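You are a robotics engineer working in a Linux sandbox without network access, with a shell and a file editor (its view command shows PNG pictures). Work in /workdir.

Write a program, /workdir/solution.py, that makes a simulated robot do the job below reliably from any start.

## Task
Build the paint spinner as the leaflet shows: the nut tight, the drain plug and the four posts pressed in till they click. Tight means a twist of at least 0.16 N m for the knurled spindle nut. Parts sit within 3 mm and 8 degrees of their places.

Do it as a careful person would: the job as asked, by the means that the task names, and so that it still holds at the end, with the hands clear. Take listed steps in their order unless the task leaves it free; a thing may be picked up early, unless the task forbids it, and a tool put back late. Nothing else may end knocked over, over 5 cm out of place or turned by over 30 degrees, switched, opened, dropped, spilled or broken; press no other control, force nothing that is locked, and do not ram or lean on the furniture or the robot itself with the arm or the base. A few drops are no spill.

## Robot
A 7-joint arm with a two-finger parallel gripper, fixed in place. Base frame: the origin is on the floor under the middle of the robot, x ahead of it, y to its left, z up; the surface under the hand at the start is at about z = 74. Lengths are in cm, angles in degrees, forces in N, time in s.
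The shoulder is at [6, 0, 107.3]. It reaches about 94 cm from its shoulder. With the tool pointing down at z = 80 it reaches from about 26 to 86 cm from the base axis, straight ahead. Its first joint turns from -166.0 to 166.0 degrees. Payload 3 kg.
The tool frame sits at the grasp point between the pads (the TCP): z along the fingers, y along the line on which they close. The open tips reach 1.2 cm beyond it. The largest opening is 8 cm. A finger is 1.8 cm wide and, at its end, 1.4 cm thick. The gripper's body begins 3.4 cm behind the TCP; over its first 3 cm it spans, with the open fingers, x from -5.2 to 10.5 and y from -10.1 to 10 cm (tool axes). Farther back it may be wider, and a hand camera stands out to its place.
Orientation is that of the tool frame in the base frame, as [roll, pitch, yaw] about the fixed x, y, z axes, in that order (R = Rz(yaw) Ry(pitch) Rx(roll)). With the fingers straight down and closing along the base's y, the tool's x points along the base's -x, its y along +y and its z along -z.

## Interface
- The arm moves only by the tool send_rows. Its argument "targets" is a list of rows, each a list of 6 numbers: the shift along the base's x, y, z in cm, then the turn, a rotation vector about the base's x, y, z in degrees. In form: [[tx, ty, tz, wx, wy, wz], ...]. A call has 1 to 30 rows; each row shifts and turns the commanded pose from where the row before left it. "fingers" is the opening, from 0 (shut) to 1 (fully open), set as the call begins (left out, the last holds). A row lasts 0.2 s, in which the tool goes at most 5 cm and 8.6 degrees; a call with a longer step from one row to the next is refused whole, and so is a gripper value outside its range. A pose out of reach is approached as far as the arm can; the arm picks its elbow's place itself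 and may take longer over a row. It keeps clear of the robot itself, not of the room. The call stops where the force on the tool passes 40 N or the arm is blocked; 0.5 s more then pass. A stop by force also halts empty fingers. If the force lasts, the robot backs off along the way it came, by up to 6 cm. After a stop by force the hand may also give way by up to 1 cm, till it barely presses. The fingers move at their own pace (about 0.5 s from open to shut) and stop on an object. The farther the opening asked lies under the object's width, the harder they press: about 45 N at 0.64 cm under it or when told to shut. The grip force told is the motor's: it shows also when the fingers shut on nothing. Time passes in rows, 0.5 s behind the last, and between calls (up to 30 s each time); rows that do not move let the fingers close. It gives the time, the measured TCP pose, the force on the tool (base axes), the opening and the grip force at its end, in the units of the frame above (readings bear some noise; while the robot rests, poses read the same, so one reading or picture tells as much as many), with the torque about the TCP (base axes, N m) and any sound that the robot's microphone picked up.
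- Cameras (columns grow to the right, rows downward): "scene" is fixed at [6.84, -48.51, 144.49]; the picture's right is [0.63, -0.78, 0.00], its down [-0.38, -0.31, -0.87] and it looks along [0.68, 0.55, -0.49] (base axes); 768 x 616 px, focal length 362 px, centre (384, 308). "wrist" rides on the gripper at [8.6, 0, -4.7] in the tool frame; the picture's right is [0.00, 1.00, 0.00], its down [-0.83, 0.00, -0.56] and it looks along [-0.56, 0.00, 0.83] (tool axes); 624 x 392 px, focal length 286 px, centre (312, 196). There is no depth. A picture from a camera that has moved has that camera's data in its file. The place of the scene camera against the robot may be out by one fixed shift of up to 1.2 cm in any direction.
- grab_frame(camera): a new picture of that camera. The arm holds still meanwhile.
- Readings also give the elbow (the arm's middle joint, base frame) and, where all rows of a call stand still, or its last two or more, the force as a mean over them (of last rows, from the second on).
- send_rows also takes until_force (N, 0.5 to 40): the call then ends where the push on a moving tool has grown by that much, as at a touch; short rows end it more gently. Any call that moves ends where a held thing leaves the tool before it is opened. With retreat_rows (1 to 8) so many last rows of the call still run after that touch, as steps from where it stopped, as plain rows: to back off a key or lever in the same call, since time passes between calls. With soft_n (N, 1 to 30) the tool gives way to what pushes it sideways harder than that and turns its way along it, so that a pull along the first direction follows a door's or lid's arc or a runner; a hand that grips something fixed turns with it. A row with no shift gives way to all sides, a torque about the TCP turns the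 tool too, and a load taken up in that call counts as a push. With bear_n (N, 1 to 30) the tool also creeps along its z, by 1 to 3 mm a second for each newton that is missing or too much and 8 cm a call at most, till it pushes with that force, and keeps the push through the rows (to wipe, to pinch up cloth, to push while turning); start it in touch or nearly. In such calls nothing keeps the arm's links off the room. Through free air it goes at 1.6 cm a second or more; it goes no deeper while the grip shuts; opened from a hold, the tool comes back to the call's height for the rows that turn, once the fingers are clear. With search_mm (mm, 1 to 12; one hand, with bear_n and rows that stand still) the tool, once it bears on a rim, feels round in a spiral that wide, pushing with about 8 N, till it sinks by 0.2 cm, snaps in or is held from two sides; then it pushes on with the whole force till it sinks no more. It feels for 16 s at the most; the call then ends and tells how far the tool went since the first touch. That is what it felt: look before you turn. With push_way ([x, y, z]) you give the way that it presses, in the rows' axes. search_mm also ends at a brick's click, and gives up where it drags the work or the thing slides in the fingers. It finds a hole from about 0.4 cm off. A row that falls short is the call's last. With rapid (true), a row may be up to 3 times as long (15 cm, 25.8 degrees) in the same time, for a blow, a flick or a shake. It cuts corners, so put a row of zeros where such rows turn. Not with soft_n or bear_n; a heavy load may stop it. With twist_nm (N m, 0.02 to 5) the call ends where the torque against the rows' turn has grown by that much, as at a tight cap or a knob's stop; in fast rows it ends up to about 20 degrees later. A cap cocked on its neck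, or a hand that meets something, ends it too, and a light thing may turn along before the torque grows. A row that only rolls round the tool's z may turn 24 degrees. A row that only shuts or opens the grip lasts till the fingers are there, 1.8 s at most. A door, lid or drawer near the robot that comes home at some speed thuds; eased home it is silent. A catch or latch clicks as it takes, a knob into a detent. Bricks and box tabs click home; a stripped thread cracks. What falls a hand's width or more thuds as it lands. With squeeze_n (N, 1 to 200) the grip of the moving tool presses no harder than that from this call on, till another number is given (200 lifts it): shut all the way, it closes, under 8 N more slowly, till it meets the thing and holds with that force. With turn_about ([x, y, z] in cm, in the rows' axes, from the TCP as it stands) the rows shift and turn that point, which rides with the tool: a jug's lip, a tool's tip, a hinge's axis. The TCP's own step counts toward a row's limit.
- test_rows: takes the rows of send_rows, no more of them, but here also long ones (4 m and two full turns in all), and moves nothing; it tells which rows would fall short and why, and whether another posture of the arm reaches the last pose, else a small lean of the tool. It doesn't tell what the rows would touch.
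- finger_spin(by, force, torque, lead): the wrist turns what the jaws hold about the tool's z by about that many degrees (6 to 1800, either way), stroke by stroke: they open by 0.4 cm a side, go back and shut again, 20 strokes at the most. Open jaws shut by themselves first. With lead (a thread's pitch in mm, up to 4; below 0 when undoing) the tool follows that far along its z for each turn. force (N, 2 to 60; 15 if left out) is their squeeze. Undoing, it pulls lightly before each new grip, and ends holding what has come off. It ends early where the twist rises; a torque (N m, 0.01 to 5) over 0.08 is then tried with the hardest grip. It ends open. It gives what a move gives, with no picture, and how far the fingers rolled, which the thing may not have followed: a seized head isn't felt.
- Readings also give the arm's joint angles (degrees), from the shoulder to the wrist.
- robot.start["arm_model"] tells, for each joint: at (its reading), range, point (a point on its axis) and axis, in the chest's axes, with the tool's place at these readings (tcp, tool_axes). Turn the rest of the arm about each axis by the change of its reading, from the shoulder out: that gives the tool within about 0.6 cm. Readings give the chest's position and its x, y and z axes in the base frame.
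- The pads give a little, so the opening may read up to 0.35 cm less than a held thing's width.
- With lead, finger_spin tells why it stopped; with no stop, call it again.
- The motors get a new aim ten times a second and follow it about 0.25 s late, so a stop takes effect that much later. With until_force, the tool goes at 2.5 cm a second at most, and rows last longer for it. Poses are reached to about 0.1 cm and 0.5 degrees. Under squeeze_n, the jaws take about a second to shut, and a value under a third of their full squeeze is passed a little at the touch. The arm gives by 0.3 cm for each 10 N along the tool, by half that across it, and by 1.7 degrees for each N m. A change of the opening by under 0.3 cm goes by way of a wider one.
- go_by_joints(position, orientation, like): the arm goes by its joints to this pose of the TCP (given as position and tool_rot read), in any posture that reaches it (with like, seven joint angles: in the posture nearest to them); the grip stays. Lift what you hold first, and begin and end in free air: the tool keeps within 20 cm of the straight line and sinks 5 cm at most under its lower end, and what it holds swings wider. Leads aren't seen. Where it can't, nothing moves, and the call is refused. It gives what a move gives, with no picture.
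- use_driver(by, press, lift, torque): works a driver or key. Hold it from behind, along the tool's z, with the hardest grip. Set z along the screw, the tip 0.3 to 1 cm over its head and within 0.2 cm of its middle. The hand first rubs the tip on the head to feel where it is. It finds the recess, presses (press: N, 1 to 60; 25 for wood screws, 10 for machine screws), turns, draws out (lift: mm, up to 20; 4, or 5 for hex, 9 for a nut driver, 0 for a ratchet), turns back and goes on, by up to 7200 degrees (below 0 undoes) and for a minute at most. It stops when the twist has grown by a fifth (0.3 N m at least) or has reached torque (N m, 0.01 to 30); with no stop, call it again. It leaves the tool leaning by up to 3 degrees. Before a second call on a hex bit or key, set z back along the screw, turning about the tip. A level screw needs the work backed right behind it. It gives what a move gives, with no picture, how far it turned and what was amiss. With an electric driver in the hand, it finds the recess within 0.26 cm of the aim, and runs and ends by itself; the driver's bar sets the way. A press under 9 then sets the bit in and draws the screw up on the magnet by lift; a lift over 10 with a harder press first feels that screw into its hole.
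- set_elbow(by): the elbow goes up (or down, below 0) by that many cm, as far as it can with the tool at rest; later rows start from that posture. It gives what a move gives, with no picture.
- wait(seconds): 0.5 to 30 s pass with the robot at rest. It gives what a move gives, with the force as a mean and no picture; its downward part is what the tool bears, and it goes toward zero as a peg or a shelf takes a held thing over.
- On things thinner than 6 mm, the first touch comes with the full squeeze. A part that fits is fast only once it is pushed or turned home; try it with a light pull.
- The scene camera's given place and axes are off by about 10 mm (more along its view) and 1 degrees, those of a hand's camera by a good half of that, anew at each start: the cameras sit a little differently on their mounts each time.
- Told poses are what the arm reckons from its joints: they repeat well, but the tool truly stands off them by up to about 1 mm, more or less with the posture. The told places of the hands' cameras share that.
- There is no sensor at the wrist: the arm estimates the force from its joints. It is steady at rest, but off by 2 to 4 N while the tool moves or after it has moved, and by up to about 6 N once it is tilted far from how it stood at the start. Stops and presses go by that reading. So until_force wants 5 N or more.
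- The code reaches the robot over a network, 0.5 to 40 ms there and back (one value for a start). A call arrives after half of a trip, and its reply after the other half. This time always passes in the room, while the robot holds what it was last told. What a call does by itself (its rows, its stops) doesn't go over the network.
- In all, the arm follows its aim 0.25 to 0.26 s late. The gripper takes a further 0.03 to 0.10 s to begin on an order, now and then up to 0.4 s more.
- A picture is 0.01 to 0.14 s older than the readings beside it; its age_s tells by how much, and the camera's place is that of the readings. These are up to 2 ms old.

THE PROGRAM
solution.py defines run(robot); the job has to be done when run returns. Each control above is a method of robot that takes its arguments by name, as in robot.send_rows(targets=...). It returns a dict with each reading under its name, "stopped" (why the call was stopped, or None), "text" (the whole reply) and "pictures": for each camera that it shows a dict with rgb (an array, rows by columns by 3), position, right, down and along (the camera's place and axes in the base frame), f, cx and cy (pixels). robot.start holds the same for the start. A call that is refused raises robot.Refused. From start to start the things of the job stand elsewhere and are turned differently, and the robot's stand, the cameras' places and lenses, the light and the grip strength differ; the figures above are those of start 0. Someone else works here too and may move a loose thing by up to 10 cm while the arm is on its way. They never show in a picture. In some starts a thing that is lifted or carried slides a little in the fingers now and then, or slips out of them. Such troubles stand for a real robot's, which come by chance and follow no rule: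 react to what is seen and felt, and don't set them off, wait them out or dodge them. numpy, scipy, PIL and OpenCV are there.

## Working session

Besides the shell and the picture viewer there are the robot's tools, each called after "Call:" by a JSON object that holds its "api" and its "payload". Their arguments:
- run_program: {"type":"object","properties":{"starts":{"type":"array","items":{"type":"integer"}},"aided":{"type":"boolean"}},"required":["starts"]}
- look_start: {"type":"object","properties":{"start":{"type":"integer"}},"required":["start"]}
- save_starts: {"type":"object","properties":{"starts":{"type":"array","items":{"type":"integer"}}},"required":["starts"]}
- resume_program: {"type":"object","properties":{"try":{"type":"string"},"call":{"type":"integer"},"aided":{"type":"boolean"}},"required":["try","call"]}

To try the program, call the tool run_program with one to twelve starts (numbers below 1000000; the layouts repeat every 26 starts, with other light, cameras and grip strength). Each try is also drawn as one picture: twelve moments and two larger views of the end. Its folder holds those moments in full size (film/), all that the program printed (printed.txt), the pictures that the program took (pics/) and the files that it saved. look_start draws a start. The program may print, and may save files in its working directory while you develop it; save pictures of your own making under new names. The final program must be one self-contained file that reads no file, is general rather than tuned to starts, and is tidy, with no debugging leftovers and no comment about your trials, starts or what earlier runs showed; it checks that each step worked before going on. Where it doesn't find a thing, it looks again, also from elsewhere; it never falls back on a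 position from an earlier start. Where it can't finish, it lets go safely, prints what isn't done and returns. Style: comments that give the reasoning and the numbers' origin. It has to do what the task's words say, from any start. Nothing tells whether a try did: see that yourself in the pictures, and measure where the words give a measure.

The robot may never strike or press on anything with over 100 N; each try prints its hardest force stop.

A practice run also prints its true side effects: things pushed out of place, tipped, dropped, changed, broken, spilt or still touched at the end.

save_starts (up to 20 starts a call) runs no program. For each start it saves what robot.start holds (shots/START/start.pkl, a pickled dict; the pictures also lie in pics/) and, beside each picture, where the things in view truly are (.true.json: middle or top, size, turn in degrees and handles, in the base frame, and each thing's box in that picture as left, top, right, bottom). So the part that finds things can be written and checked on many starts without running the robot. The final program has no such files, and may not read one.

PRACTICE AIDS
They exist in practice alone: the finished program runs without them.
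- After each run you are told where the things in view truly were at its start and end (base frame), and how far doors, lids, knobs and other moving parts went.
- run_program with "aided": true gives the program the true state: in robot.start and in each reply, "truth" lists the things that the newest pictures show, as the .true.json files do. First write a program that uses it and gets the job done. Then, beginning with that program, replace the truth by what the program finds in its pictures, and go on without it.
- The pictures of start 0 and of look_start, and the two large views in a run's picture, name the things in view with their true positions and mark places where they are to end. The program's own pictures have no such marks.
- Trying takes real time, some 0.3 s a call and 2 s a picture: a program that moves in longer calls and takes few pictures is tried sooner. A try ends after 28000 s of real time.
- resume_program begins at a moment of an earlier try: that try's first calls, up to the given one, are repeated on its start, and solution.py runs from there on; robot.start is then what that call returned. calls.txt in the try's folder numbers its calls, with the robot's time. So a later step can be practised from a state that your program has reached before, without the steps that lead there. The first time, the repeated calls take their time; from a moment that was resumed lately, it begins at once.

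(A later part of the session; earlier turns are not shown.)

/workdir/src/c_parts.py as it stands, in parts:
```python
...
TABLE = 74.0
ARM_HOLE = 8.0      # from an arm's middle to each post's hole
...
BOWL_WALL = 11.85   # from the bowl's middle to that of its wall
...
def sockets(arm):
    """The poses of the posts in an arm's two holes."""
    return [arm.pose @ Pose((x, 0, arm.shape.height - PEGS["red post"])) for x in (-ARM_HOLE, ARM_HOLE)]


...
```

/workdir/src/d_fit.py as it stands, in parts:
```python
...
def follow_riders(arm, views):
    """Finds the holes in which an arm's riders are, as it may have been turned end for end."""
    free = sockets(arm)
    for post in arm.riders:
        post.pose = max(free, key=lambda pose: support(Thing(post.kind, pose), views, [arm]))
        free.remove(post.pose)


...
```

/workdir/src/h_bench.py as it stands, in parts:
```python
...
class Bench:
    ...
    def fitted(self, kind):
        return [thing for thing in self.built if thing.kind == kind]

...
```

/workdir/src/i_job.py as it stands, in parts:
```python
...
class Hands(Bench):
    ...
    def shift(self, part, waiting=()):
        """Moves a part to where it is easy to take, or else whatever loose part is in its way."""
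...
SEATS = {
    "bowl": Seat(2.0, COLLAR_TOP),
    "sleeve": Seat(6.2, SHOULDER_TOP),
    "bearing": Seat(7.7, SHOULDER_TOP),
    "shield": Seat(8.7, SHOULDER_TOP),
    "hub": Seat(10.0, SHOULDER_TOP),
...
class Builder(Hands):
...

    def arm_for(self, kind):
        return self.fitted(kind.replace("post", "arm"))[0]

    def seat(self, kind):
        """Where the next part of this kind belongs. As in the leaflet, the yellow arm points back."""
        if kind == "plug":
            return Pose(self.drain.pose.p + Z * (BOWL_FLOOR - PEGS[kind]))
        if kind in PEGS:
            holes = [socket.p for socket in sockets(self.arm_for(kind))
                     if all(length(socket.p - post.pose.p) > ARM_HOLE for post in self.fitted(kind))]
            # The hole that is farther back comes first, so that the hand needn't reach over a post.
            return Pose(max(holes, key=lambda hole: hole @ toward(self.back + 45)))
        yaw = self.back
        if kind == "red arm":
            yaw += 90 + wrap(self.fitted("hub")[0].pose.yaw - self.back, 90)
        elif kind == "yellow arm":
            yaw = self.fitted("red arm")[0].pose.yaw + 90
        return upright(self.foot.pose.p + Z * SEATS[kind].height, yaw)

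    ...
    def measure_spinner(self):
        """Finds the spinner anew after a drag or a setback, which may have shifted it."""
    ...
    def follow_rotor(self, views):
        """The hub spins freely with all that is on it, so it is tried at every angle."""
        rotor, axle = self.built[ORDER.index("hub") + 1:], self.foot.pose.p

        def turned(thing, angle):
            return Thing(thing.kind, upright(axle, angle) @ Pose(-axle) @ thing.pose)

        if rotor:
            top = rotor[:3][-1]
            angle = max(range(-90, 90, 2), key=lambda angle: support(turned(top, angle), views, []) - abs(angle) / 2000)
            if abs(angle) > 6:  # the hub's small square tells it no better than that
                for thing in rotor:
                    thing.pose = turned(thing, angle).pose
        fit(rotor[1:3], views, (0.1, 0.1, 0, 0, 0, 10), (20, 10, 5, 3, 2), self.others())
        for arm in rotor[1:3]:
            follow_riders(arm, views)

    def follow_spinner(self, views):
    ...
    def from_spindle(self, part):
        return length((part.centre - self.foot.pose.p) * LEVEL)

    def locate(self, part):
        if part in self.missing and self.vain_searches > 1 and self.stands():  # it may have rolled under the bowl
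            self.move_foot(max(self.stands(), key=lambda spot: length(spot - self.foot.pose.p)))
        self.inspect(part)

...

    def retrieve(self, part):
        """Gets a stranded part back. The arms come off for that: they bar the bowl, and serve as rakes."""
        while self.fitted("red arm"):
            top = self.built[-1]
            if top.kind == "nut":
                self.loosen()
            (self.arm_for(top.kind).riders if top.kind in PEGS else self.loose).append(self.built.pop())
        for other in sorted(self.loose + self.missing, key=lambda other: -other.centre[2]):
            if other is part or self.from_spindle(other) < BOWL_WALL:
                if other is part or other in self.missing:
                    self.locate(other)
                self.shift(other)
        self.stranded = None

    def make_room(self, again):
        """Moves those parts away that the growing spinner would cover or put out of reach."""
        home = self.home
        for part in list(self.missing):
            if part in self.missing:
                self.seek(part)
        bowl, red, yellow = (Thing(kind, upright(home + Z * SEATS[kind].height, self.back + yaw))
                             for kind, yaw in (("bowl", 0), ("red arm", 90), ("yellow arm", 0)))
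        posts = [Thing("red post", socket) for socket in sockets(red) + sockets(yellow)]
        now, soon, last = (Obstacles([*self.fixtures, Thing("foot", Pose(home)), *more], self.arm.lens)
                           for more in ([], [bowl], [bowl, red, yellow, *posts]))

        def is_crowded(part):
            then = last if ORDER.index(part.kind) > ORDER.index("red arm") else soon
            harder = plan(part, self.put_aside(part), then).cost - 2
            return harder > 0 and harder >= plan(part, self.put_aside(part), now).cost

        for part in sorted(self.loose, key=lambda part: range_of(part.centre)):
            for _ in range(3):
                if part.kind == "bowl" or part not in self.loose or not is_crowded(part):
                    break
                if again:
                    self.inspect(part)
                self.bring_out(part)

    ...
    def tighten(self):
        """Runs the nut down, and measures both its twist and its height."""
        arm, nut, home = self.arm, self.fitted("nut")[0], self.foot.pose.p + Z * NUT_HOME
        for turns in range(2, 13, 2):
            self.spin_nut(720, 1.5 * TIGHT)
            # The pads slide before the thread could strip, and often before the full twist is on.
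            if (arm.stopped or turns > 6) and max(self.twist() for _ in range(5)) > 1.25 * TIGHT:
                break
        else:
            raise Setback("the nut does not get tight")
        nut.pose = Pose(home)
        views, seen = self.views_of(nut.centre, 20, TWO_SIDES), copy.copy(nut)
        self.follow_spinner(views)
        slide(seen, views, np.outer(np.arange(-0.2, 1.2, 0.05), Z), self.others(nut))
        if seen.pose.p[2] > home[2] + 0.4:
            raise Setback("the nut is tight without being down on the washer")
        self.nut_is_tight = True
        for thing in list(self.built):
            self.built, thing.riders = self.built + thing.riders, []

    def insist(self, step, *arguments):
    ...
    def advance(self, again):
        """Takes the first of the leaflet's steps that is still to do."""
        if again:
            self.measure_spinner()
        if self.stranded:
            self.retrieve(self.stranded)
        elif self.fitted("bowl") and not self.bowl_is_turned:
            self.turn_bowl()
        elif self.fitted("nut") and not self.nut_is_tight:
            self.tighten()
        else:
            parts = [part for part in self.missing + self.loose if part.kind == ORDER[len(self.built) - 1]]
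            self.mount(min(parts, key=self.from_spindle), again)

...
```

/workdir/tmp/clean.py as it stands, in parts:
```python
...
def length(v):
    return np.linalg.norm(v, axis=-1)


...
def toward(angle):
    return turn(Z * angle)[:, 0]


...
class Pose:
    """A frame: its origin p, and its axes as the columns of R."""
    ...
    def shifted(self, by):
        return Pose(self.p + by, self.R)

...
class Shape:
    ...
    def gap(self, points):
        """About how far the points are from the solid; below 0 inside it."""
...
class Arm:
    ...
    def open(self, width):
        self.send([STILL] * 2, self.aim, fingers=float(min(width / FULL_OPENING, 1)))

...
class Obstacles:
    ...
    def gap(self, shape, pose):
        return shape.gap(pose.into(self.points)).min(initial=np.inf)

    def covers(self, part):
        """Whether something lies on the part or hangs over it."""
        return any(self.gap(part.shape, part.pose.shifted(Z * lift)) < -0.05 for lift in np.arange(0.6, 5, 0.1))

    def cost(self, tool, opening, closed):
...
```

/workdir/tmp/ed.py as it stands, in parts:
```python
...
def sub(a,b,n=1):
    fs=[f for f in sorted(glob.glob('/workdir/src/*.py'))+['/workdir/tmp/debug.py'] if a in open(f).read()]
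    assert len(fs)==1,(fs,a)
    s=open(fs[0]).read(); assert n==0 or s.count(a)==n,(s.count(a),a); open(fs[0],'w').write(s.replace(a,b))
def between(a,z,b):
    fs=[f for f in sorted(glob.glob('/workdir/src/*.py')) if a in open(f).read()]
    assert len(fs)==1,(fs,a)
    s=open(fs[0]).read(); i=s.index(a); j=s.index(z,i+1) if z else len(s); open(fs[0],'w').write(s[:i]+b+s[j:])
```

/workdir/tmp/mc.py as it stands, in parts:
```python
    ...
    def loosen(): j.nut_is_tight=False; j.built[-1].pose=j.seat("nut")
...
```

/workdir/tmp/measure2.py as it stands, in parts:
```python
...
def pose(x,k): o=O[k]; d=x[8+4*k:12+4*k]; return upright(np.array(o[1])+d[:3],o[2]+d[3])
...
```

```bash
cd /workdir && cat src/c_parts.py; cat tmp/mc.py; cat tmp/mk.sh; cat tmp/ed.py
```

```text
# The parts' sizes were measured in close pictures.
TABLE = 74.0
ARM_HOLE = 8.0      # from an arm's middle to each post's hole
ARM_END = 9.5
ARM_MARKS = (-6, -4.5, -3, 3, 4.5, 6)  # the scale on an arm's upper face; posts click from that side only
DRAIN_HOLE = 9.4    # from the bowl's middle to its drain
BOWL_WALL = 11.85   # from the bowl's middle to that of its wall
BOWL_FLOOR = 0.45
HUB_FLANGE = 1.6
BORE = 0.52
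PEGS = {"plug": 0.5, "red post": 0.7, "yellow post": 0.7}
REVERSIBLE = ("sleeve", "bearing", "washer", "nut")  # alike on both faces


def pin(colour, r, height, peg_r, peg):
    return Shape(colour).drum(r, peg, height, 1, bevel=0.04).drum(peg_r, 0, peg, 0.2, 0, 1.5)


def spinner_arm(colour):
    shape = Shape(colour).block((ARM_END, 1.4), 0, 0.8).bore((0.95, 0.95), 0, 0.8, low=1)
    for x in (-ARM_HOLE, ARM_HOLE):
        shape.bore(0.35, 0, 0.8, (x, 0))
    return shape


SHAPES = {
    "foot": Shape(SLATE, GREY).drum(7.95, 0.2, 1.88, 0.3, 1, 0).drum(1.5, 0, 6.0, 0, 0)
                              .drum(0.5, 6.0, 13.4, 0, 0).drum(0.4, 13.4, 14.9, 0, 0.5, bevel=0.05),
    # The two edges of the bowl's rim are easily mistaken for each other, so its tube counts most.
    "bowl": Shape(GREY).drum(12, 0.4, 5.03, top=0.4).bore(11.67, 0, 5.03, top=0.4, low=0)
                       .drum(11.8, 0, BOWL_FLOOR, 0, 0, 0).drum(2.0, BOWL_FLOOR, 4.03, 0, 0.3)
                       .bore(1.56, 0, 4.03, top=3, low=0),
    "drain": Shape(BLACK).drum(1.0, 0, BOWL_FLOOR, 0, 1, 0).circle(0.6, BOWL_FLOOR, 0.3),
    "plug": pin(GREEN, 0.8, 2.7, 0.53, PEGS["plug"]),
    "sleeve": Shape(BLACK).drum(1.09, 0, 1.5).bore(BORE, 0, 1.5),
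    "bearing": Shape(RED, GREY).drum(1.5, 0, 1, 0.3, 0.5).bore(BORE, 0, 1)
                               .circle(1.23, 1).circle(0.8, 1).circle(1.23, 0).circle(0.8, 0),
    "shield": Shape(BLUE).drum(2.7, 0, 0.8).drum(1.8, 0.8, 1.3, 0, 0.5, 0).bore(BORE, 0, 1.3),
    "hub": Shape(GREY, BLACK).drum(1.9, 0, HUB_FLANGE, 0.3).block((0.9, 0.9), HUB_FLANGE, 3.13)
                             .bore(BORE, 0, 3.13),
    "red arm": spinner_arm(RED),
    "yellow arm": spinner_arm(YELLOW),
    "washer": Shape(GREY).drum(1.4, 0, 0.2, 0, 1, 0).bore(0.54, 0, 0.2, low=0),
    "nut": Shape(YELLOW).drum(1.41, 0, 1.4, bevel=0.04).bore(0.4, 0, 1.4),
    "red post": pin(RED, 0.735, 4.1, 0.3, PEGS["red post"]),
    "yellow post": pin(YELLOW, 0.745, 3.3, 0.3, PEGS["yellow post"]),
    "rack": Shape(WOOD).block((12.9, 1.4), 0, 1.45, low=0.3),
    "rest": Shape(WOOD).block((5, 0.5), 0, 1.4, low=0.3),
    "block": Shape(WOOD).block((2.0, 0.5), 0, 1.2, low=0.3),
    "leaflet": Shape(GREY, KNOWN - 1).block((14.85, 21), 0, 0.3, low=0, wall=0),
}
# The rack is part of one wooden stand; these are its other pieces, in the rack's frame.
STAND = [("rest", upright((-5.5, -9.3, 0), 90)), ("rest", upright((5.5, -9.3, 0), 90)),
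         ("block", upright((-1.05, -26.0, 0)))]


class Thing:
    """Something of a known kind at a known pose."""

    def __init__(self, kind, pose=Pose()):
        self.kind, self.shape, self.pose = kind, SHAPES[kind], pose
        self.riders = []  # the posts that stay in an arm while it is off the spinner again

    @property
    def centre(self):
        return self.pose.out(Z * self.shape.height / 2)

    @property
    def lowest(self):
        return self.pose.out(np.vstack(self.shape.corners))[:, 2].min()

    @property
    def is_level(self):
        return abs(wrap(self.pose.tilt, 180)) < 10

    @property
    def lean(self):
        """How far it is tilted from a lie in which it would stay by itself."""
        return abs(wrap(self.pose.tilt, 180 if self.kind == "washer" else 90))

    @property
    def is_on_edge(self):
        return self.centre[2] - self.lowest > max(2.3, self.shape.height)

    def put(self, centre, R):
        self.pose = Pose(centre - R[:, 2] * self.shape.height / 2, R)
        return self


def sockets(arm):
    """The poses of the posts in an arm's two holes."""
    return [arm.pose @ Pose((x, 0, arm.shape.height - PEGS["red post"])) for x in (-ARM_HOLE, ARM_HOLE)]


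def is_flat_washer(part):
    return part.kind == "washer" and part.is_level


# planning-only Monte-Carlo: python tmp/mc.py first last
exec(open('/workdir/tmp/data.py').read())
D=[d for d in sorted(glob.glob('/workdir/runs/04[048]_start*')) if 'is built' in open(d+'/out.txt').read()]
LIE={'plug':[0,90,90,90],'red post':[90],'yellow post':[90],'sleeve':[0,90],'bearing':[0,0,90],'nut':[0,0,90],'hub':[0,115,180],'shield':[0,180],'washer':[0],'red arm':[0,0,180],'yellow arm':[0,0,180],'bowl':[0]}
def case(seed):
    rng=np.random.default_rng(seed); d=D[rng.integers(len(D))]; R=pickle.load(open(d+'/rec.pkl','rb')); k=rng.integers(14); kind=ORDER[k]
    n=[r['n'] for r in R if len(r['built'])==k+1 and r['tags'][0]=='confirm' and 'put_in' in r['tags']][-1]
    r=next(records(d,ns=[n])); j=job(r); part=min([p for p in j.loose if p.kind==kind],key=lambda p:length(p.centre-r.tool.p))
    j.drain=Thing('drain',Pose(j.foot.pose.p-toward(j.back)*9.4+Z*2)); j.home=j.foot.pose.p; j.stranded=None; j.bowl_is_turned=True; j.nut_is_tight=True; j.vain_searches=0; j.arm.clicked=True
    drop=rng.random()<0.6; c=part.centre; p0=part.pose
    for _ in range(200):
        if drop:
            u=rng.random(); q=c+(j.home-c)*u+rng.normal(0,3.5,3); q=j.ground(np.r_[q[:2],TABLE+5]); tilt=rng.choice(LIE[kind])
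            part.put(q,turn(Z*rng.uniform(0,360))@turn(X*tilt)); part.pose.p[2]+=q[2]-part.lowest
        else:
            part.pose=p0.shifted(toward(rng.uniform(0,360))*rng.uniform(4,10)); part.put(part.centre,turn(Z*p0.yaw)); part.pose.p[2]+=TABLE-part.lowest
        skin=part.pose.out(part.shape.skin); i=np.unravel_index(length((AREA-part.centre)*LEVEL).argmin(),j.table.shape)
        if j.table[i] and all(o.shape.gap(o.pose.into(skin+Z*0.12)).min()>0.05 and part.shape.gap(part.pose.into(o.pose.out(o.shape.skin)-Z*0.12)).min()>0.05 for o in j.others(part)): break
    else: return None
    return j,part,'%d %s %s %s tilt %.0f spindle %.1f az %.0f z %.1f range %.0f:'%(seed,d[-12:],'drop' if drop else 'move',kind,part.pose.tilt,j.from_spindle(part),wrap(heading(part.centre-j.home)-j.back),part.lowest-TABLE,range_of(part.centre))
def mock(j,log):
    def pick(p,how): j.held,j.grip,j.held_width=p,how.grip,how.width; log.append('%s:%.1f'%(p.kind.replace(' ','')[:5],how.cost))
    def set_down():
        p=j.held; t=best_target(j.grip,j.held_width,resting(p.kind,j.free_spot(p),j.grip),j.obstacles())[1]; j.held=None
        if not t: raise Setback('no place')
        p.pose=t; log.append('>%.0f'%t.tilt)
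        if 'arm' in p.kind and t.tilt<85 or t.tilt<(60 if p.kind not in('sleeve','hub') else 45): p.put(p.centre,swing(t.axis,Z)@t.R)
        elif t.tilt>125: p.put(p.centre,swing(t.axis,-Z)@t.R)
        else: p.put(p.centre,swing(t.axis,unit(t.axis*LEVEL))@t.R)
        p.pose.p[2]+=TABLE-p.lowest
        for q,s in zip(p.riders,sockets(p)): q.pose=s
    nothing=lambda *a,**k:True
    def find_again(p):
        if sys._getframe(1).f_code.co_name=='nudge': w=j.shunned[-1]-p.centre; p.pose=p.pose.shifted(0.8*w); log.append('nudge%.0f'%length(w))
        else: log.append('rake')
    def move_foot(spot,within=1): log.append('foot%.0f'%length(spot-j.foot.pose.p)); j.shift_spinner(spot-j.foot.pose.p)
    def put_in(p):
        seat=j.seat(p.kind); started = seat.p[2] if p.kind in PEGS or p.kind == "bowl" else max(TABLE+SPINDLE_TOP - 2.2, seat.p[2] + 0.7)
        j.fetch(p,alike(p.kind,seat.at_height(started))); j.held=None; p.done=True
    def sits(p):
        if getattr(p,'done',0): p.pose=j.seat(p.kind); j.loose.remove(p); j.built.append(p); p.done=False; return True
    j.pick,j.set_down,j.find_again,j.move_foot,j.put_in,j.sits=pick,set_down,find_again,move_foot,put_in,sits
    j.travel=j.come_down=j.arm.follow=j.arm.approach=j.arm.feel=j.check_move=j.locate=j.measure_spinner=j.loosen=nothing
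    def tighten():
        j.nut_is_tight=True
        for t in list(j.built):
            for p,s in zip(t.riders,sockets(t)): p.pose=s
            j.built,t.riders=j.built+t.riders,[]
    def loosen(): j.nut_is_tight=False; j.built[-1].pose=j.seat("nut")
    j.tighten,j.loosen=tighten,loosen
if __name__=='__main__' and len(sys.argv)>2:
  for seed in (range(int(sys.argv[1]),int(sys.argv[2])) if len(sys.argv)==3 else map(int,sys.argv[1:])):
    c=case(seed)
    if not c: continue
    j,part,head=c; log=[]; mock(j,log); t0=time.time(); fails=0
    for _ in range(12):
        try: j.advance(1)
        except Setback as e: log.append('[%s]'%str(e)[:22]); fails+=1
        if part in j.built or fails>2: break
    print('ok  ' if part in j.built else 'FAIL',head,' '.join(log),'%.0fs'%(time.time()-t0),flush=True)
cd /workdir; cat src/*.py > tmp/clean.py; python tmp/names.py tmp/clean.py; cat src/*.py tmp/debug.py > solution.py; python -c "import solution"; rm -rf __pycache__; date
import glob
def sub(a,b,n=1):
    fs=[f for f in sorted(glob.glob('/workdir/src/*.py'))+['/workdir/tmp/debug.py'] if a in open(f).read()]
    assert len(fs)==1,(fs,a)
    s=open(fs[0]).read(); assert n==0 or s.count(a)==n,(s.count(a),a); open(fs[0],'w').write(s.replace(a,b))
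def between(a,z,b):
    fs=[f for f in sorted(glob.glob('/workdir/src/*.py')) if a in open(f).read()]
    assert len(fs)==1,(fs,a)
    s=open(fs[0]).read(); i=s.index(a); j=s.index(z,i+1) if z else len(s); open(fs[0],'w').write(s[:i]+b+s[j:])
```

```bash
cd /workdir && cp tmp/src_056/d_fit.py tmp/src_056/h_bench.py src/ && cat > tmp/e1.py <<'EOF'
exec(open('/workdir/tmp/ed.py').read())
sub('''        self.riders = []  # the posts that stay in an arm while it is off the spinner again
''','')
sub('''        for arm in rotor[1:3]:
            follow_riders(arm, views)
''','')
sub('''        for thing in list(self.built):
            self.built, thing.riders = self.built + thing.riders, []
''','')
sub('''    def arm_for(self, kind):
        return self.fitted(kind.replace("post", "arm"))[0]

''','')
between('''            holes = [socket.p for socket in sockets(self.arm_for''','''        yaw = self.back''','''            # The hole that is farther back comes first, so that the hand needn't reach over a post.
            holes = [socket.p for socket in sockets(self.fitted(kind.replace("post", "arm"))[0])]
            holes.sort(key=lambda hole: -hole @ toward(self.back + 45))
            return Pose(holes[len(self.fitted(kind))])
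''')
between('''    def retrieve(self, part):''','''    def make_room''','''    def retrieve(self):
        """Takes the topmost part off the spinner, or at last the stranded one to a free spot.

        The arms have to come off first: they bar the hand from the bowl, and serve as rakes.
        """
        aboard = [part for part in self.loose + self.missing if self.from_spindle(part) < BOWL_WALL]
        part = max([self.stranded, *aboard], key=lambda part: part.lowest)
        if self.fitted("red arm") and part.lowest < TABLE + SEATS["hub"].height:
            part = self.built[-1]
            if part.kind == "nut":
                self.loosen()
            self.measure_spinner()
            self.loose.append(self.built.pop())
        else:
            self.locate(part)
        self.shift(part)
        if part is self.stranded and self.from_spindle(part) > BOWL_WALL:
            self.stranded = None

''')
sub('self.retrieve(self.stranded)','self.retrieve()')
sub('''        """Whether something lies on the part or hangs over it."""
        return any(self.gap(part.shape, part.pose.shifted(Z * lift)) < -0.05 for lift in np.arange(0.6, 5, 0.1))
''','''        """Whether something lies on the part or hangs over it, by more than a fit may be off."""
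        overlap = min(part.shape.height / 4, 0.2)
        return any(self.gap(part.shape, part.pose.shifted(Z * lift)) < -overlap for lift in np.arange(0.6, 5, 0.1))
''')
EOF
python tmp/e1.py; grep -n "retrieve\|loosen" tmp/debug.py
python - <<'EOF'
s=open('/workdir/tmp/mc.py').read()
s=s.replace("        for q,s in zip(p.riders,sockets(p)): q.pose=s\n","")
s=s.replace("""        for t in list(j.built):
            for p,s in zip(t.riders,sockets(t)): p.pose=s
            j.built,t.riders=j.built+t.riders,[]
""","")
s=s.replace("for _ in range(12):","for _ in range(26):")
open('/workdir/tmp/mc.py','w').write(s)
EOF
cat tmp/debug.py
```

```text
62:for _n in ('mount','turn_bowl','tighten','make_room','retrieve','loosen','bring_out'): _wrap(Builder,_n)


# ======== development layer: logs only
import sys, pickle, time, traceback, builtins
np.set_printoptions(precision=2, suppress=True, linewidth=220)
_out = open('out.txt', 'w'); _calls = open('io.txt', 'w'); _rec = []; _S = dict(n=0, depth=0, truth={}, job=None, t0=time.process_time(), clock=0)
_KIND={'splash bowl':'bowl','spacer sleeve':'sleeve','ball bearing':'bearing','paint shield':'shield','spinner hub':'hub','wide washer':'washer','red spinner arm':'red arm','yellow spinner arm':'yellow arm','drain plug':'plug','red canvas post':'red post','yellow canvas post':'yellow post','knurled spindle nut':'nut','cast spinner foot':'foot','leaflet':'leaflet'}
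def _log(*a): builtins.print('%4d'%_S['n']+'  '*_S['depth'], *a, file=_out, flush=True)
def print(*a): _log('!!!', *a, traceback.format_exc() if 'no sense' in a[0] else '')
def _vs(t):
    c=[q for q in _S['truth'].get(t.kind,[])]
    if not c: return f'{t.kind} {t.centre} tilt {t.pose.tilt:.0f}'
    q=min(c,key=lambda q:length(t.centre-q['centre']))
    y=f" yaw {wrap(t.pose.yaw-q['yaw'],90):.0f}" if 'arm' in t.kind or t.kind=='hub' else ''
    return f"{t.kind} true {q['centre']} err {t.centre-q['centre']} tilt {t.pose.tilt:.0f}/{q['tilt']}{y}"
class _Spy:
    def __init__(s, r): s.r=r; s.start=r.start; s.Refused=r.Refused
    def __getattr__(s, name):
        def call(**k):
            try: o=getattr(s.r,name)(**k)
            except s.Refused as e:
                _log('REFUSED',name,str(e)[:150]); raise
            _S['n']+=1; _S['clock']=o.get('clock',_S['clock'])
            if name=='grab_frame':
                T={}
                for t in o.get('truth',[]): T.setdefault(_KIND.get(t['name']),[]).append(t)
                _S['truth'].update(T); _S['last']=T
                return o
            a={x:(np.round(np.sum(v,0),2).tolist(),len(v)) if x=='targets' else v for x,v in k.items() if x not in('like','position','orientation')}
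            builtins.print(_S['n'],name[:6],a,'->',o['clock'],o['position'],o['tool_rot'],'F',o['force'],'T',o['torque'],'w',o['grip_width'],o['finger_force'],'j',np.round(o['joint angles']).astype(int).tolist(),o['stopped'] or '',o.get('heard',''),file=_calls,flush=True)
            if o['stopped'] or o.get('heard') or name=='finger_spin': _log('~',name,o['position'],'F',o['force'],'w',o['grip_width'],o.get('heard',''),o.get('fingers rolled',''),(o['stopped'] or '')[:150])
            return o
        return call
def _wrap(cls,name,after=None):
    f=getattr(cls,name)
    def g(self,*a,**k):
        _log(name,*[x.kind if isinstance(x,Thing) else f'cost {x.cost:.1f} lean {angle_between(x.tool.axis,-Z):.0f}/{angle_between(x.grip.axis,-Z):.0f} play {x.opening-x.width:.1f} at {x.tool.p}' if isinstance(x,Plan) else x for x in a if isinstance(x,(Thing,Plan,str,int))]) if not after or name in('survey',) else 0
        _S['depth']+=1
        try: r=f(self,*a,**k)
        finally: _S['depth']-=1
        if after: after(self,r,*a)
        return r
    setattr(cls,name,g)
_look=Arm.look
def _look2(self):
    v=_look(self); j=_S['job']; f=sys._getframe(); tags=[]
    while f:
        if f.f_code.co_name not in('g','_look2','look','insist','build','run'): tags.append(f.f_code.co_name)
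        f=f.f_back
    P=lambda p:None if p is None else (p.p,p.R)
    L=lambda ts:[(t.kind,*P(t.pose)) for t in ts]
    _rec.append(dict(n=_S['n'],tags=tags[:5],lens=self.lens.values,tint=self.lens.table_tint,opening=self.opening,tool=P(self.pose),truth=_S.get('last'),
        fixtures=L(j.fixtures),built=L(j.built),loose=L(without(j.loose,j.held)),missing=L(j.missing),held=j.held and j.held.kind,grip=P(j.grip),back=j.back))
    return v
Arm.look=_look2
_support=support
def support(thing,views,screens):
    s=_support(thing,views,screens); name=sys._getframe(1).f_code.co_name
    if name not in('judge','<lambda>','<genexpr>','<listcomp>'): _log(name,'support %.2f'%s,_vs(thing))
    return s
for _n in ('pick','set_down','shift','nudge','rake','lay_flat'): _wrap(Hands,_n)
for _n in ('mount','turn_bowl','tighten','make_room','retrieve','loosen','bring_out'): _wrap(Builder,_n)
_wrap(Bench,'seek'); _wrap(Builder,'twist',lambda s,r:_log('twist %.2f'%r))
_wrap(Bench,'is_there',lambda s,r,p:_log('inspected' if r else '!!! NOT THERE',_vs(p)))
_wrap(Bench,'lose',lambda s,r,p:sys._getframe(2).f_code.co_name in('sits','is_there') or _log('LOSE',sys._getframe(2).f_code.co_name,_vs(p)))
def _peek(cls,name):
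    f=getattr(cls,name)
    def g(self,*a):
        if _S['truth']:
            self.arm.look()
            if self.held.kind in _S['last']: _log('grip: held',_vs(self.held))
        return f(self,*a)
    setattr(cls,name,g)
_peek(Builder,'lower'); _peek(Builder,'click_in'); _wrap(Builder,'move_foot',lambda s,r,*p:_log('foot now',_vs(s.foot)))
def _sat(s,r,p): _log('sits' if r else '!!! SITS NOT',_vs(p),'| foot',s.foot.pose.p[:2],*[_vs(t).split('err')[-1] for t in s.built if 'arm' in t.kind and 'post' in p.kind])
_wrap(Builder,'sits',_sat)
def _surveyed(s,r,a):
    _log('lens',s.arm.lens.values,'missing',[t.kind for t in s.missing],'cpu %.0f'%(time.process_time()-_S['t0']))
    for t in s.built+s.loose:
        c=_S['truth'].get(t.kind)
        if t.kind=='foot' or t.pose.tilt>2 or c and min(length(t.centre-q['centre']) for q in c)>.16: _log('  ',_vs(t))
_wrap(Bench,'survey',_surveyed)
_init=Bench.__init__
def _init2(self,robot): _S['job']=self; _init(self,robot)
Bench.__init__=_init2
_run=run
def run(robot):
    try: _run(_Spy(robot))
    except Exception: _log('!!! CRASH',traceback.format_exc())
    finally:
        pickle.dump(_rec,open('rec.pkl','wb')); pickle.dump(_S['job'].table,open('table.pkl','wb'))
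        _log('END clock',_S['clock'],'cpu %.0f'%(time.process_time()-_S['t0']),'pictures',len(_rec))
```

```bash
cd /workdir && cat > tmp/e1.py <<'EOF'
exec(open('/workdir/tmp/ed.py').read())
between('''            # The hole that is farther back comes first''','''        yaw = self.back''','''            free = [socket.p for socket in sockets(self.fitted(kind.replace("post", "arm"))[0])
                    if all(length(socket.p - post.pose.p) > ARM_HOLE for post in self.fitted(kind))]
            # The hole that is farther back comes first, so that the hand needn't reach over a post.
            return Pose(max(free, key=lambda hole: hole @ toward(self.back + 45)))
''')
EOF
python tmp/e1.py; sh tmp/mk.sh; tail -22 runs/056_start154/out.txt | cut -c1-150; cat tmp/res.py | head -20
(OMP_NUM_THREADS=1 nice python tmp/mc.py 4 10 17 31 42 46 55 56 74 98 101 114 > tmp/mc2.txt 2>&1 &)
```

```text
undefined: [] unused: []
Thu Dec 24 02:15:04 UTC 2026
 442   ~ send_rows [68.56, 41.1, 88.62] F [1.8, 3.1, 2.6] w 1.43 snap  stopped in row 3: it sank and bears again, or is held from two sides; the comma
 450   sits red post true [68.6, 40.9, 87.7] err [-0.1   0.09  0.05] tilt 0/0 | foot [68.98 32.97]  [-0.03  0.02  0.  ] tilt 0/0 yaw -1  [-0.07  0.01 
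 450 mount red post 0
 450   pick red post cost 0.0 lean 0/0 play 1.8 at [46.77 27.   77.3 ]
 454     confirm support 0.92 red post true [46.8, 27.0, 76.0] err [-0.05 -0.01  0.05] tilt 0/0
 467   grip: held red post true [69.4, 24.9, 89.1] err [-0.13  0.01 -0.05] tilt 0/0
 468   ~ send_rows [69.45, 24.74, 88.58] F [0.3, 1.2, 3.1] w 1.43 snap  stopped in row 3: it sank and bears again, or is held from two sides; the comm
 476   sits red post true [69.5, 25.0, 87.7] err [-0.2  -0.07  0.05] tilt 0/0 | foot [68.98 32.97]  [-0.04 -0.    0.  ] tilt 0/0 yaw -0  [ 0.01 -0.01 
 476 mount yellow post 0
 476   pick yellow post cost 0.0 lean 0/0 play 1.8 at [81.27 11.82 76.6 ]
 479     confirm support 0.91 yellow post true [81.3, 11.8, 75.6] err [ 0.   -0.03  0.05] tilt 0/0
 493   grip: held yellow post true [77.1, 33.5, 89.5] err [-0.05  0.01 -0.06] tilt 0/0
 494   ~ send_rows [77.13, 33.54, 88.59] F [0.8, 1.1, 1.5] w 1.43 snap  stopped in row 3: it sank and bears again, or is held from two sides; the comm
 502   sits yellow post true [77.0, 33.5, 88.1] err [-0.01 -0.01  0.05] tilt 0/0 | foot [68.98 32.97]  [ 0.   -0.04  0.  ] tilt 0/0 yaw -0  [-0.05  0.
 502 mount yellow post 0
 502   pick yellow post cost 0.0 lean 0/0 play 1.8 at [43.03 27.28 76.6 ]
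 506     confirm support 0.90 yellow post true [43.1, 27.3, 75.6] err [-0.1  -0.02  0.05] tilt 0/0
 519   grip: held yellow post true [61.0, 32.5, 89.5] err [-0.04 -0.03 -0.06] tilt 0/0
 520   ~ send_rows [60.94, 32.51, 88.55] F [-1.4, 1.9, 0.7] w 1.43 snap  stopped in row 3: it sank and bears again, or is held from two sides; the com
 528   sits yellow post true [61.1, 32.5, 88.1] err [-0.14  0.    0.05] tilt 0/0 | foot [68.98 32.97]  [-0.02 -0.03  0.  ] tilt 0/0 yaw -1  [-0.06 -0.
 530 !!! The paint spinner is built. 
 530 END clock 999.6 cpu 53 pictures 99
# python tmp/res.py <run> <n> '<code using self>' : solution.py that restores the state of picture n, then runs the code
import sys,pickle,base64,zlib,os,numpy as np
d='/workdir/runs/'+sys.argv[1]; r=[r for r in pickle.load(open(d+'/rec.pkl','rb')) if r['n']<=int(sys.argv[2])][-1]
r['table']=pickle.load(open(d+'/table.pkl','rb')); r.pop('truth')
os.system('sh /workdir/tmp/mk.sh')
open('/workdir/solution.py','a').write('''
import base64,zlib
def _build(self):
    r=pickle.loads(zlib.decompress(base64.b64decode(%r)))
    self.arm.lens.set(r['lens']); self.arm.lens.table_tint=r['tint']; self.table=r['table']; self.back=r['back']
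    for k in ('fixtures','built','loose','missing'): setattr(self,k,[Thing(a,Pose(p,R)) for a,p,R in r[k]])
    self.foot=self.built[0]
    def P(kind): return next(p for p in self.missing+self.loose if p.kind==kind)
    self.home=self.foot.pose.p; self.bowl_is_turned=len(self.built)>2; self.nut_is_tight=len(self.built)>10
    def go(n,again=1):
        for k in range(n):
            if length(self.foot.pose.p - self.home) > 1: self.insist(lambda _: self.move_foot(self.home))
            if not self.undone() or not self.insist(lambda a: self.advance(a+(again and not k))): return
    def drop(kind,r,az,h=17,lean=0):
        part=P(kind); self.pick(part,plan(part,self.put_aside(part),self.obstacles(part)))
```

```bash
cd /workdir && python tmp/res.py 056_start154 506 'import builtins; G=self.build.__globals__; G["ATTEMPTS"]=3; drop("yellow post",8.5,225,17); go(24,0)'; grep -n "ATTEMPTS" src/*.py
```

```text
undefined: [] unused: []
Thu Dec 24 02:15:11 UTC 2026
src/i_job.py:276:ATTEMPTS = 8
src/i_job.py:618:        for again in range(ATTEMPTS):
```

Call:
{"api": "resume_program", "payload": {"try": "runs/056_start154", "call": 502, "aided": true}}

```text
start 154: the program ran to its end; ended at 2456 s after 693 calls; force stops 0; side effects: none; picture: runs/058_start154/film.png
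truly, at the start (base frame, cm): splash bowl middle [56.4, 59.6, 76.5], turned 120.0 degrees; spacer sleeve middle [82.2, -10.3, 74.7], turned 91.0 degrees; ball bearing middle [44.8, 0.2, 74.5], turned -149.0 degrees; paint shield middle [53.8, -10.8, 74.6], turned 157.0 degrees; spinner hub middle [71.9, -3.2, 75.6], turned -103.0 degrees; wide washer middle [74.4, -12.2, 74.1], turned -109.0 degrees; red spinner arm middle [69.2, 10.1, 75.8], turned 3.0 degrees; yellow spinner arm middle [69.5, 4.0, 75.8], turned -8.0 degrees; drain plug middle [53.4, 10.6, 75.3], turned -143.0 degrees; red canvas post middle [46.8, 27.0, 76.0], turned 128.0 degrees; red canvas post middle [52.4, 26.9, 76.0], turned -16.0 degrees; yellow canvas post middle [43.1, 27.3, 75.6], turned -83.0 degrees; yellow canvas post middle [81.3, 11.8, 75.6], turned 67.0 degrees; knurled spindle nut middle [82.7, -2.2, 74.7], turned -53.0 degrees
truly, at the end (base frame, cm): splash bowl middle [69.0, 32.8, 78.5], turned -91.0 degrees; spacer sleeve middle [69.0, 32.9, 80.9], turned 153.0 degrees; paint shield middle [69.0, 32.9, 83.3], turned -163.0 degrees; spinner hub middle [69.0, 32.9, 85.6], turned -177.0 degrees; wide washer middle [69.0, 32.9, 87.3], turned 166.0 degrees; red spinner arm middle [69.0, 33.0, 86.0], turned 93.0 degrees; yellow spinner arm middle [69.0, 33.0, 86.8], turned -177.0 degrees; drain plug middle [59.6, 33.0, 77.3], turned -142.0 degrees; red canvas post middle [68.5, 41.0, 87.7], turned 139.0 degrees; red canvas post middle [69.5, 25.0, 87.7], turned 94.0 degrees; yellow canvas post middle [61.1, 32.5, 88.1], turned -109.0 degrees; yellow canvas post middle [77.0, 33.5, 88.1], turned 107.0 degrees; knurled spindle nut middle [69.0, 32.9, 88.2], turned 7.0 degrees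; cast spinner foot middle [69.0, 32.9, 81.4], turned -89.0 degrees
```

```bash
cd /workdir; cat runs/058_start154/out.txt | cut -c1-170 | grep -v "grip: held" | head -150
```

```text
   0 pick yellow post cost 0.0 lean 0/0 play 1.8 at [43.03 27.28 76.6 ]
   4   confirm support 0.90 yellow post true [43.1, 27.3, 75.6] err [-0.07 -0.02  0.05] tilt 0/0
  16 ~ send_rows [62.87, 26.97, 91.02] F [-0.3, -0.5, 0.0] w 7.97 thud  
  16 LOSE drop yellow post true [77.0, 33.5, 88.1] err [-14.13  -6.54   1.92] tilt 0/0
  16 !!! DROPPED yellow post [62.96 26.97 91.  ]
  16 mount yellow post 0
  16   seek yellow post
  34     inspected yellow post true [63.2, 27.0, 78.0] err [-0.05 -0.04  0.13] tilt 0/0
  34 retrieve
  42   shift yellow post
  42     pick yellow post cost 0.0 lean 0/0 play 1.8 at [76.99 33.49 89.1 ]
  46       confirm support 0.84 yellow post true [77.0, 33.5, 88.1] err [-0.13  0.01  0.05] tilt 0/0
  52       ~ send_rows [77.01, 33.58, 91.27] F [0.8, 2.7, -1.9] w 1.4 pop  
  52     set_down
  69       inspected yellow post true [49.8, 51.1, 75.6] err [-0.08 -0.03  0.05] tilt 0/0
  69 retrieve
  77   shift red post
  77     pick red post cost 0.0 lean 0/0 play 1.8 at [69.3  24.93 89.  ]
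  80       confirm support 0.80 red post true [69.5, 25.0, 87.7] err [-0.1  -0.    0.05] tilt 0/0
  86       ~ send_rows [69.35, 24.96, 91.06] F [-1.9, 2.3, -2.3] w 1.43 pop  
  86     set_down
 103       inspected red post true [42.8, 37.9, 76.0] err [-0.02  0.03  0.05] tilt 0/0
 103 retrieve
 111   shift red post
 111     pick red post cost 0.0 lean 0/0 play 1.8 at [68.5  40.99 89.  ]
 114       confirm support 0.80 red post true [68.5, 40.9, 87.7] err [-0.08 -0.02  0.05] tilt 0/0
 120       ~ send_rows [68.5, 41.04, 91.03] F [-0.9, 1.2, -1.6] w 1.43 pop  
 120     set_down
 137       inspected red post true [41.3, 47.4, 76.0] err [ 0.05 -0.04  0.05] tilt 0/0
 137 retrieve
 137   loosen
 144     ~ finger_spin [69.03, 32.97, 89.39] F [-0.4, 0.9, -1.9] w 4.27  -720.0 
 148     ~ finger_spin [69.01, 32.88, 89.39] F [-0.1, 1.2, -2.1] w 4.19  -720.0 
 152     ~ finger_spin [68.99, 32.95, 89.54] F [2.3, 1.0, -1.9] w 4.19  -720.0 
 156     ~ finger_spin [68.94, 32.97, 89.23] F [-0.1, 0.2, -2.2] w 4.24  -209.0 it turns too hard, or the strokes slip, at about 0.60 N m
 160     ~ finger_spin [68.96, 32.83, 89.76] F [-0.2, 1.2, -2.1] w 2.73  -350.0 it has come off its thread and is still held
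 173   shift nut
 173     pick nut cost 0.0 lean 0/0 play 1.8 at [68.98 32.97 89.65]
 176       confirm support 0.84 nut true [69.0, 32.9, 89.0] err [-0.06 -0.04  0.  ] tilt 0/0
 183     set_down
 200       inspected nut true [42.6, 55.8, 74.7] err [ 0.02 -0.05  0.  ] tilt 0/0
 200 retrieve
 210   shift washer
 210     pick washer cost 1.1 lean 5/5 play 1.8 at [68.92 32.99 88.66]
 215       confirm support 0.95 washer true [69.0, 32.9, 87.3] err [-0.01 -0.01  0.  ] tilt 0/0
 227     set_down
 244       inspected washer true [58.2, -3.0, 74.1] err [-0.01  0.01  0.  ] tilt 0/0
 244 retrieve
 253   shift yellow arm
 253     pick yellow arm cost 1.1 lean 0/0 play 1.8 at [72.4  33.25 87.75]
 258       confirm support 0.42 yellow arm true [68.9, 33.0, 86.8] err [ 0.06 -0.02  0.  ] tilt 0/0 yaw -0
 258       LOSE confirm yellow arm true [68.9, 33.0, 86.8] err [ 0.01 -0.03  0.  ] tilt 0/0 yaw -0
 258 !!! Setback: the yellow arm has moved. 
 267 retrieve
 267   seek yellow arm
 281     inspected yellow arm true [68.9, 33.0, 86.8] err [ 0.02 -0.04 -0.  ] tilt 0/0 yaw -0
 281   shift yellow arm
 281     pick yellow arm cost 1.1 lean 0/0 play 1.8 at [65.43 32.68 87.74]
 292     set_down
 309       inspected yellow arm true [85.8, -12.5, 74.4] err [-0.01 -0.05 -0.04] tilt 0/0 yaw -0
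 309 retrieve
 319   shift red arm
 319     pick red arm cost 1.2 lean 5/5 play 1.8 at [69.2  29.41 87.02]
 322       confirm support 0.92 red arm true [68.9, 33.0, 86.0] err [ 0.04 -0.04  0.  ] tilt 0/0 yaw 0
 328     set_down
 345       inspected red arm true [55.7, 66.6, 74.4] err [-0.03  0.02 -0.01] tilt 1/0 yaw 0
 345 retrieve
 354   inspected yellow post true [63.3, 26.8, 78.0] err [-0.03  0.    0.13] tilt 0/0
 354   shift yellow post
 354     pick yellow post cost 0.1 lean 2/2 play 1.8 at [63.27 26.8  79.08]
 357       confirm support 0.87 yellow post true [63.3, 26.8, 78.0] err [-0.08 -0.09  0.13] tilt 0/0
 364     set_down
 381       inspected yellow post true [58.3, -12.6, 75.6] err [-0.07 -0.01  0.05] tilt 0/0
 381 mount red arm 0
 381   pick red arm cost 1.0 lean 15/15 play 1.8 at [55.56 66.43 75.57]
 387     confirm support 0.91 red arm true [55.7, 66.6, 74.4] err [-0.02 -0.03 -0.01] tilt 1/0 yaw 0
 411     sits support 0.87 red arm true [68.9, 33.0, 86.0] err [ 0.05  0.   -0.1 ] tilt 0/0 yaw -1
 411   sits red arm true [68.9, 33.0, 86.0] err [ 0.03 -0.01  0.  ] tilt 0/0 yaw -1 | foot [68.98 32.97]
 411 mount yellow arm 0
 411   pick yellow arm cost 0.5 lean 10/10 play 1.8 at [ 85.64 -12.54  75.51]
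 415     confirm support 0.93 yellow arm true [85.8, -12.5, 74.4] err [-0.04 -0.04 -0.04] tilt 0/0 yaw -0
 440     sits support 0.94 yellow arm true [69.0, 33.0, 86.8] err [ 0.   -0.01 -0.  ] tilt 0/0 yaw -1
 440   sits yellow arm true [69.0, 33.0, 86.8] err [ 0.   -0.01  0.  ] tilt 0/0 yaw -1 | foot [68.98 32.97]
 440 mount washer 0
 440   pick washer cost 0.0 lean 0/0 play 1.8 at [58.19 -2.99 75.39]
 445     confirm support 0.96 washer true [58.2, -3.0, 74.1] err [-0.02  0.03  0.  ] tilt 0/0
 449     ~ send_rows [58.19, -3.01, 75.23] F [-1.7, 1.3, 0.1] w 4.59   stopped in row 11: the force on the tool changed by as much as was asked; the commanded pose now li
 472     sits support 0.93 washer true [69.0, 32.9, 87.3] err [-0.02 -0.05 -0.03] tilt 0/0
 472   sits washer true [69.0, 32.9, 87.3] err [-0.02  0.07  0.  ] tilt 0/0 | foot [68.98 32.97]
 472 mount nut 0
 472   pick nut cost 0.0 lean 0/0 play 1.8 at [42.62 55.75 75.35]
 476     confirm support 0.83 nut true [42.6, 55.8, 74.7] err [-0.03 -0.03  0.  ] tilt 0/0
 501     sits support 0.87 nut true [69.0, 32.9, 89.0] err [-0.02  0.02 -0.04] tilt 0/0
 501   sits nut true [69.0, 32.9, 89.0] err [-0.02  0.07  0.  ] tilt 0/0 | foot [68.98 32.97]
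 501 tighten
 508   ~ finger_spin [68.94, 32.8, 88.9] F [1.2, 1.7, -1.4] w 4.35  720.0 
 512   ~ finger_spin [69.01, 32.98, 88.82] F [0.7, -0.4, 0.2] w 4.24  720.0 
 516   ~ finger_spin [68.97, 32.89, 88.88] F [0.5, 1.2, -0.5] w 4.29  711.0 the twist at the wrist rose to the torque asked for
 520   twist 0.28
 524   twist 0.37
 528   twist 0.21
 532   twist 0.15
 536   twist 0.00
 543 mount red post 0
 543   pick red post cost 0.0 lean 0/0 play 1.8 at [42.78 37.93 77.3 ]
 546     confirm support 0.92 red post true [42.8, 37.9, 76.0] err [-0.07  0.04  0.05] tilt 0/0
 554   ~ send_rows [57.41, 40.84, 86.59] F [0.5, 0.4, -2.9] w 0.0   stopped in row 11: the held thing left the tool; the commanded pose is now the measured one
 555   LOSE check_hold red post true [42.8, 37.9, 76.0] err [14.61  2.94  9.34] tilt 0/0
 555 !!! Setback: the red post slipped out of the fingers. 
 562 mount red post 1
 562   seek red post
 577     inspected red post true [53.9, 43.6, 74.8] err [ 0.03  0.01 -0.08] tilt 90/90
 577   pick red post cost 3.7 lean 40/50 play 1.8 at [54.08 44.85 75.65]
 580     confirm support 0.87 red post true [53.9, 43.6, 74.8] err [ 0.02  0.03 -0.08] tilt 90/90
 597   ~ send_rows [67.6, 40.72, 88.56] F [2.0, -0.3, 2.5] w 1.4 snap  stopped in row 3: it sank and bears again, or is held from two sides; the commanded pose is now the
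 606   sits red post true [68.5, 40.9, 87.7] err [-0.03  0.1   0.05] tilt 0/0 | foot [68.98 32.97]  [-0.07  0.04  0.  ] tilt 0/0 yaw 0  [-0.01  0.01  0.  ] tilt 0/0 yaw 0
 606 mount red post 0
 606   pick red post cost 0.0 lean 0/0 play 1.8 at [41.35 47.36 77.3 ]
 610     confirm support 0.94 red post true [41.3, 47.4, 76.0] err [-0.03 -0.01  0.05] tilt 0/0
 625   ~ send_rows [69.46, 24.8, 88.67] F [-0.8, -0.5, 2.6] w 1.43 snap  stopped in row 3: it sank and bears again, or is held from two sides; the commanded pose is now t
 633   sits red post true [69.5, 25.0, 87.7] err [-0.12 -0.04  0.05] tilt 0/0 | foot [68.98 32.97]  [-0.04 -0.    0.  ] tilt 0/0 yaw -0  [ 0.01 -0.04  0.  ] tilt 0/0 yaw 
 633 mount yellow post 0
 633   pick yellow post cost 0.0 lean 0/0 play 1.8 at [49.72 51.07 76.6 ]
 637     confirm support 0.91 yellow post true [49.8, 51.1, 75.6] err [-0.1  -0.02  0.05] tilt 0/0
 654   ~ send_rows [77.08, 33.53, 88.58] F [0.3, 0.3, 1.9] w 1.43 snap  stopped in row 3: it sank and bears again, or is held from two sides; the commanded pose is now th
 662   sits yellow post true [77.0, 33.6, 88.1] err [-0.01 -0.12  0.05] tilt 0/0 | foot [68.98 32.97]  [-0.01  0.01  0.  ] tilt 0/0 yaw 0  [-0.03 -0.01  0.  ] tilt 0/0 ya
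 662 mount yellow post 0
 662   pick yellow post cost 0.0 lean 0/0 play 1.8 at [ 58.23 -12.61  76.6 ]
 667     confirm support 0.89 yellow post true [58.3, -12.6, 75.6] err [-0.09 -0.03  0.05] tilt 0/0
 682   ~ send_rows [60.92, 32.46, 88.69] F [-1.2, -2.1, 3.4] w 1.43 snap  stopped in row 3: it sank and bears again, or is held from two sides; the commanded pose is now 
 691   sits yellow post true [61.1, 32.5, 88.1] err [-0.11 -0.1   0.05] tilt 0/0 | foot [68.98 32.97]  [-0.05 -0.01  0.  ] tilt 0/0 yaw -0  [-0.   -0.02  0.  ] tilt 0/0 y
 693 !!! The paint spinner is built. 
 693 END clock 2455.7 cpu 77 pictures 124
```

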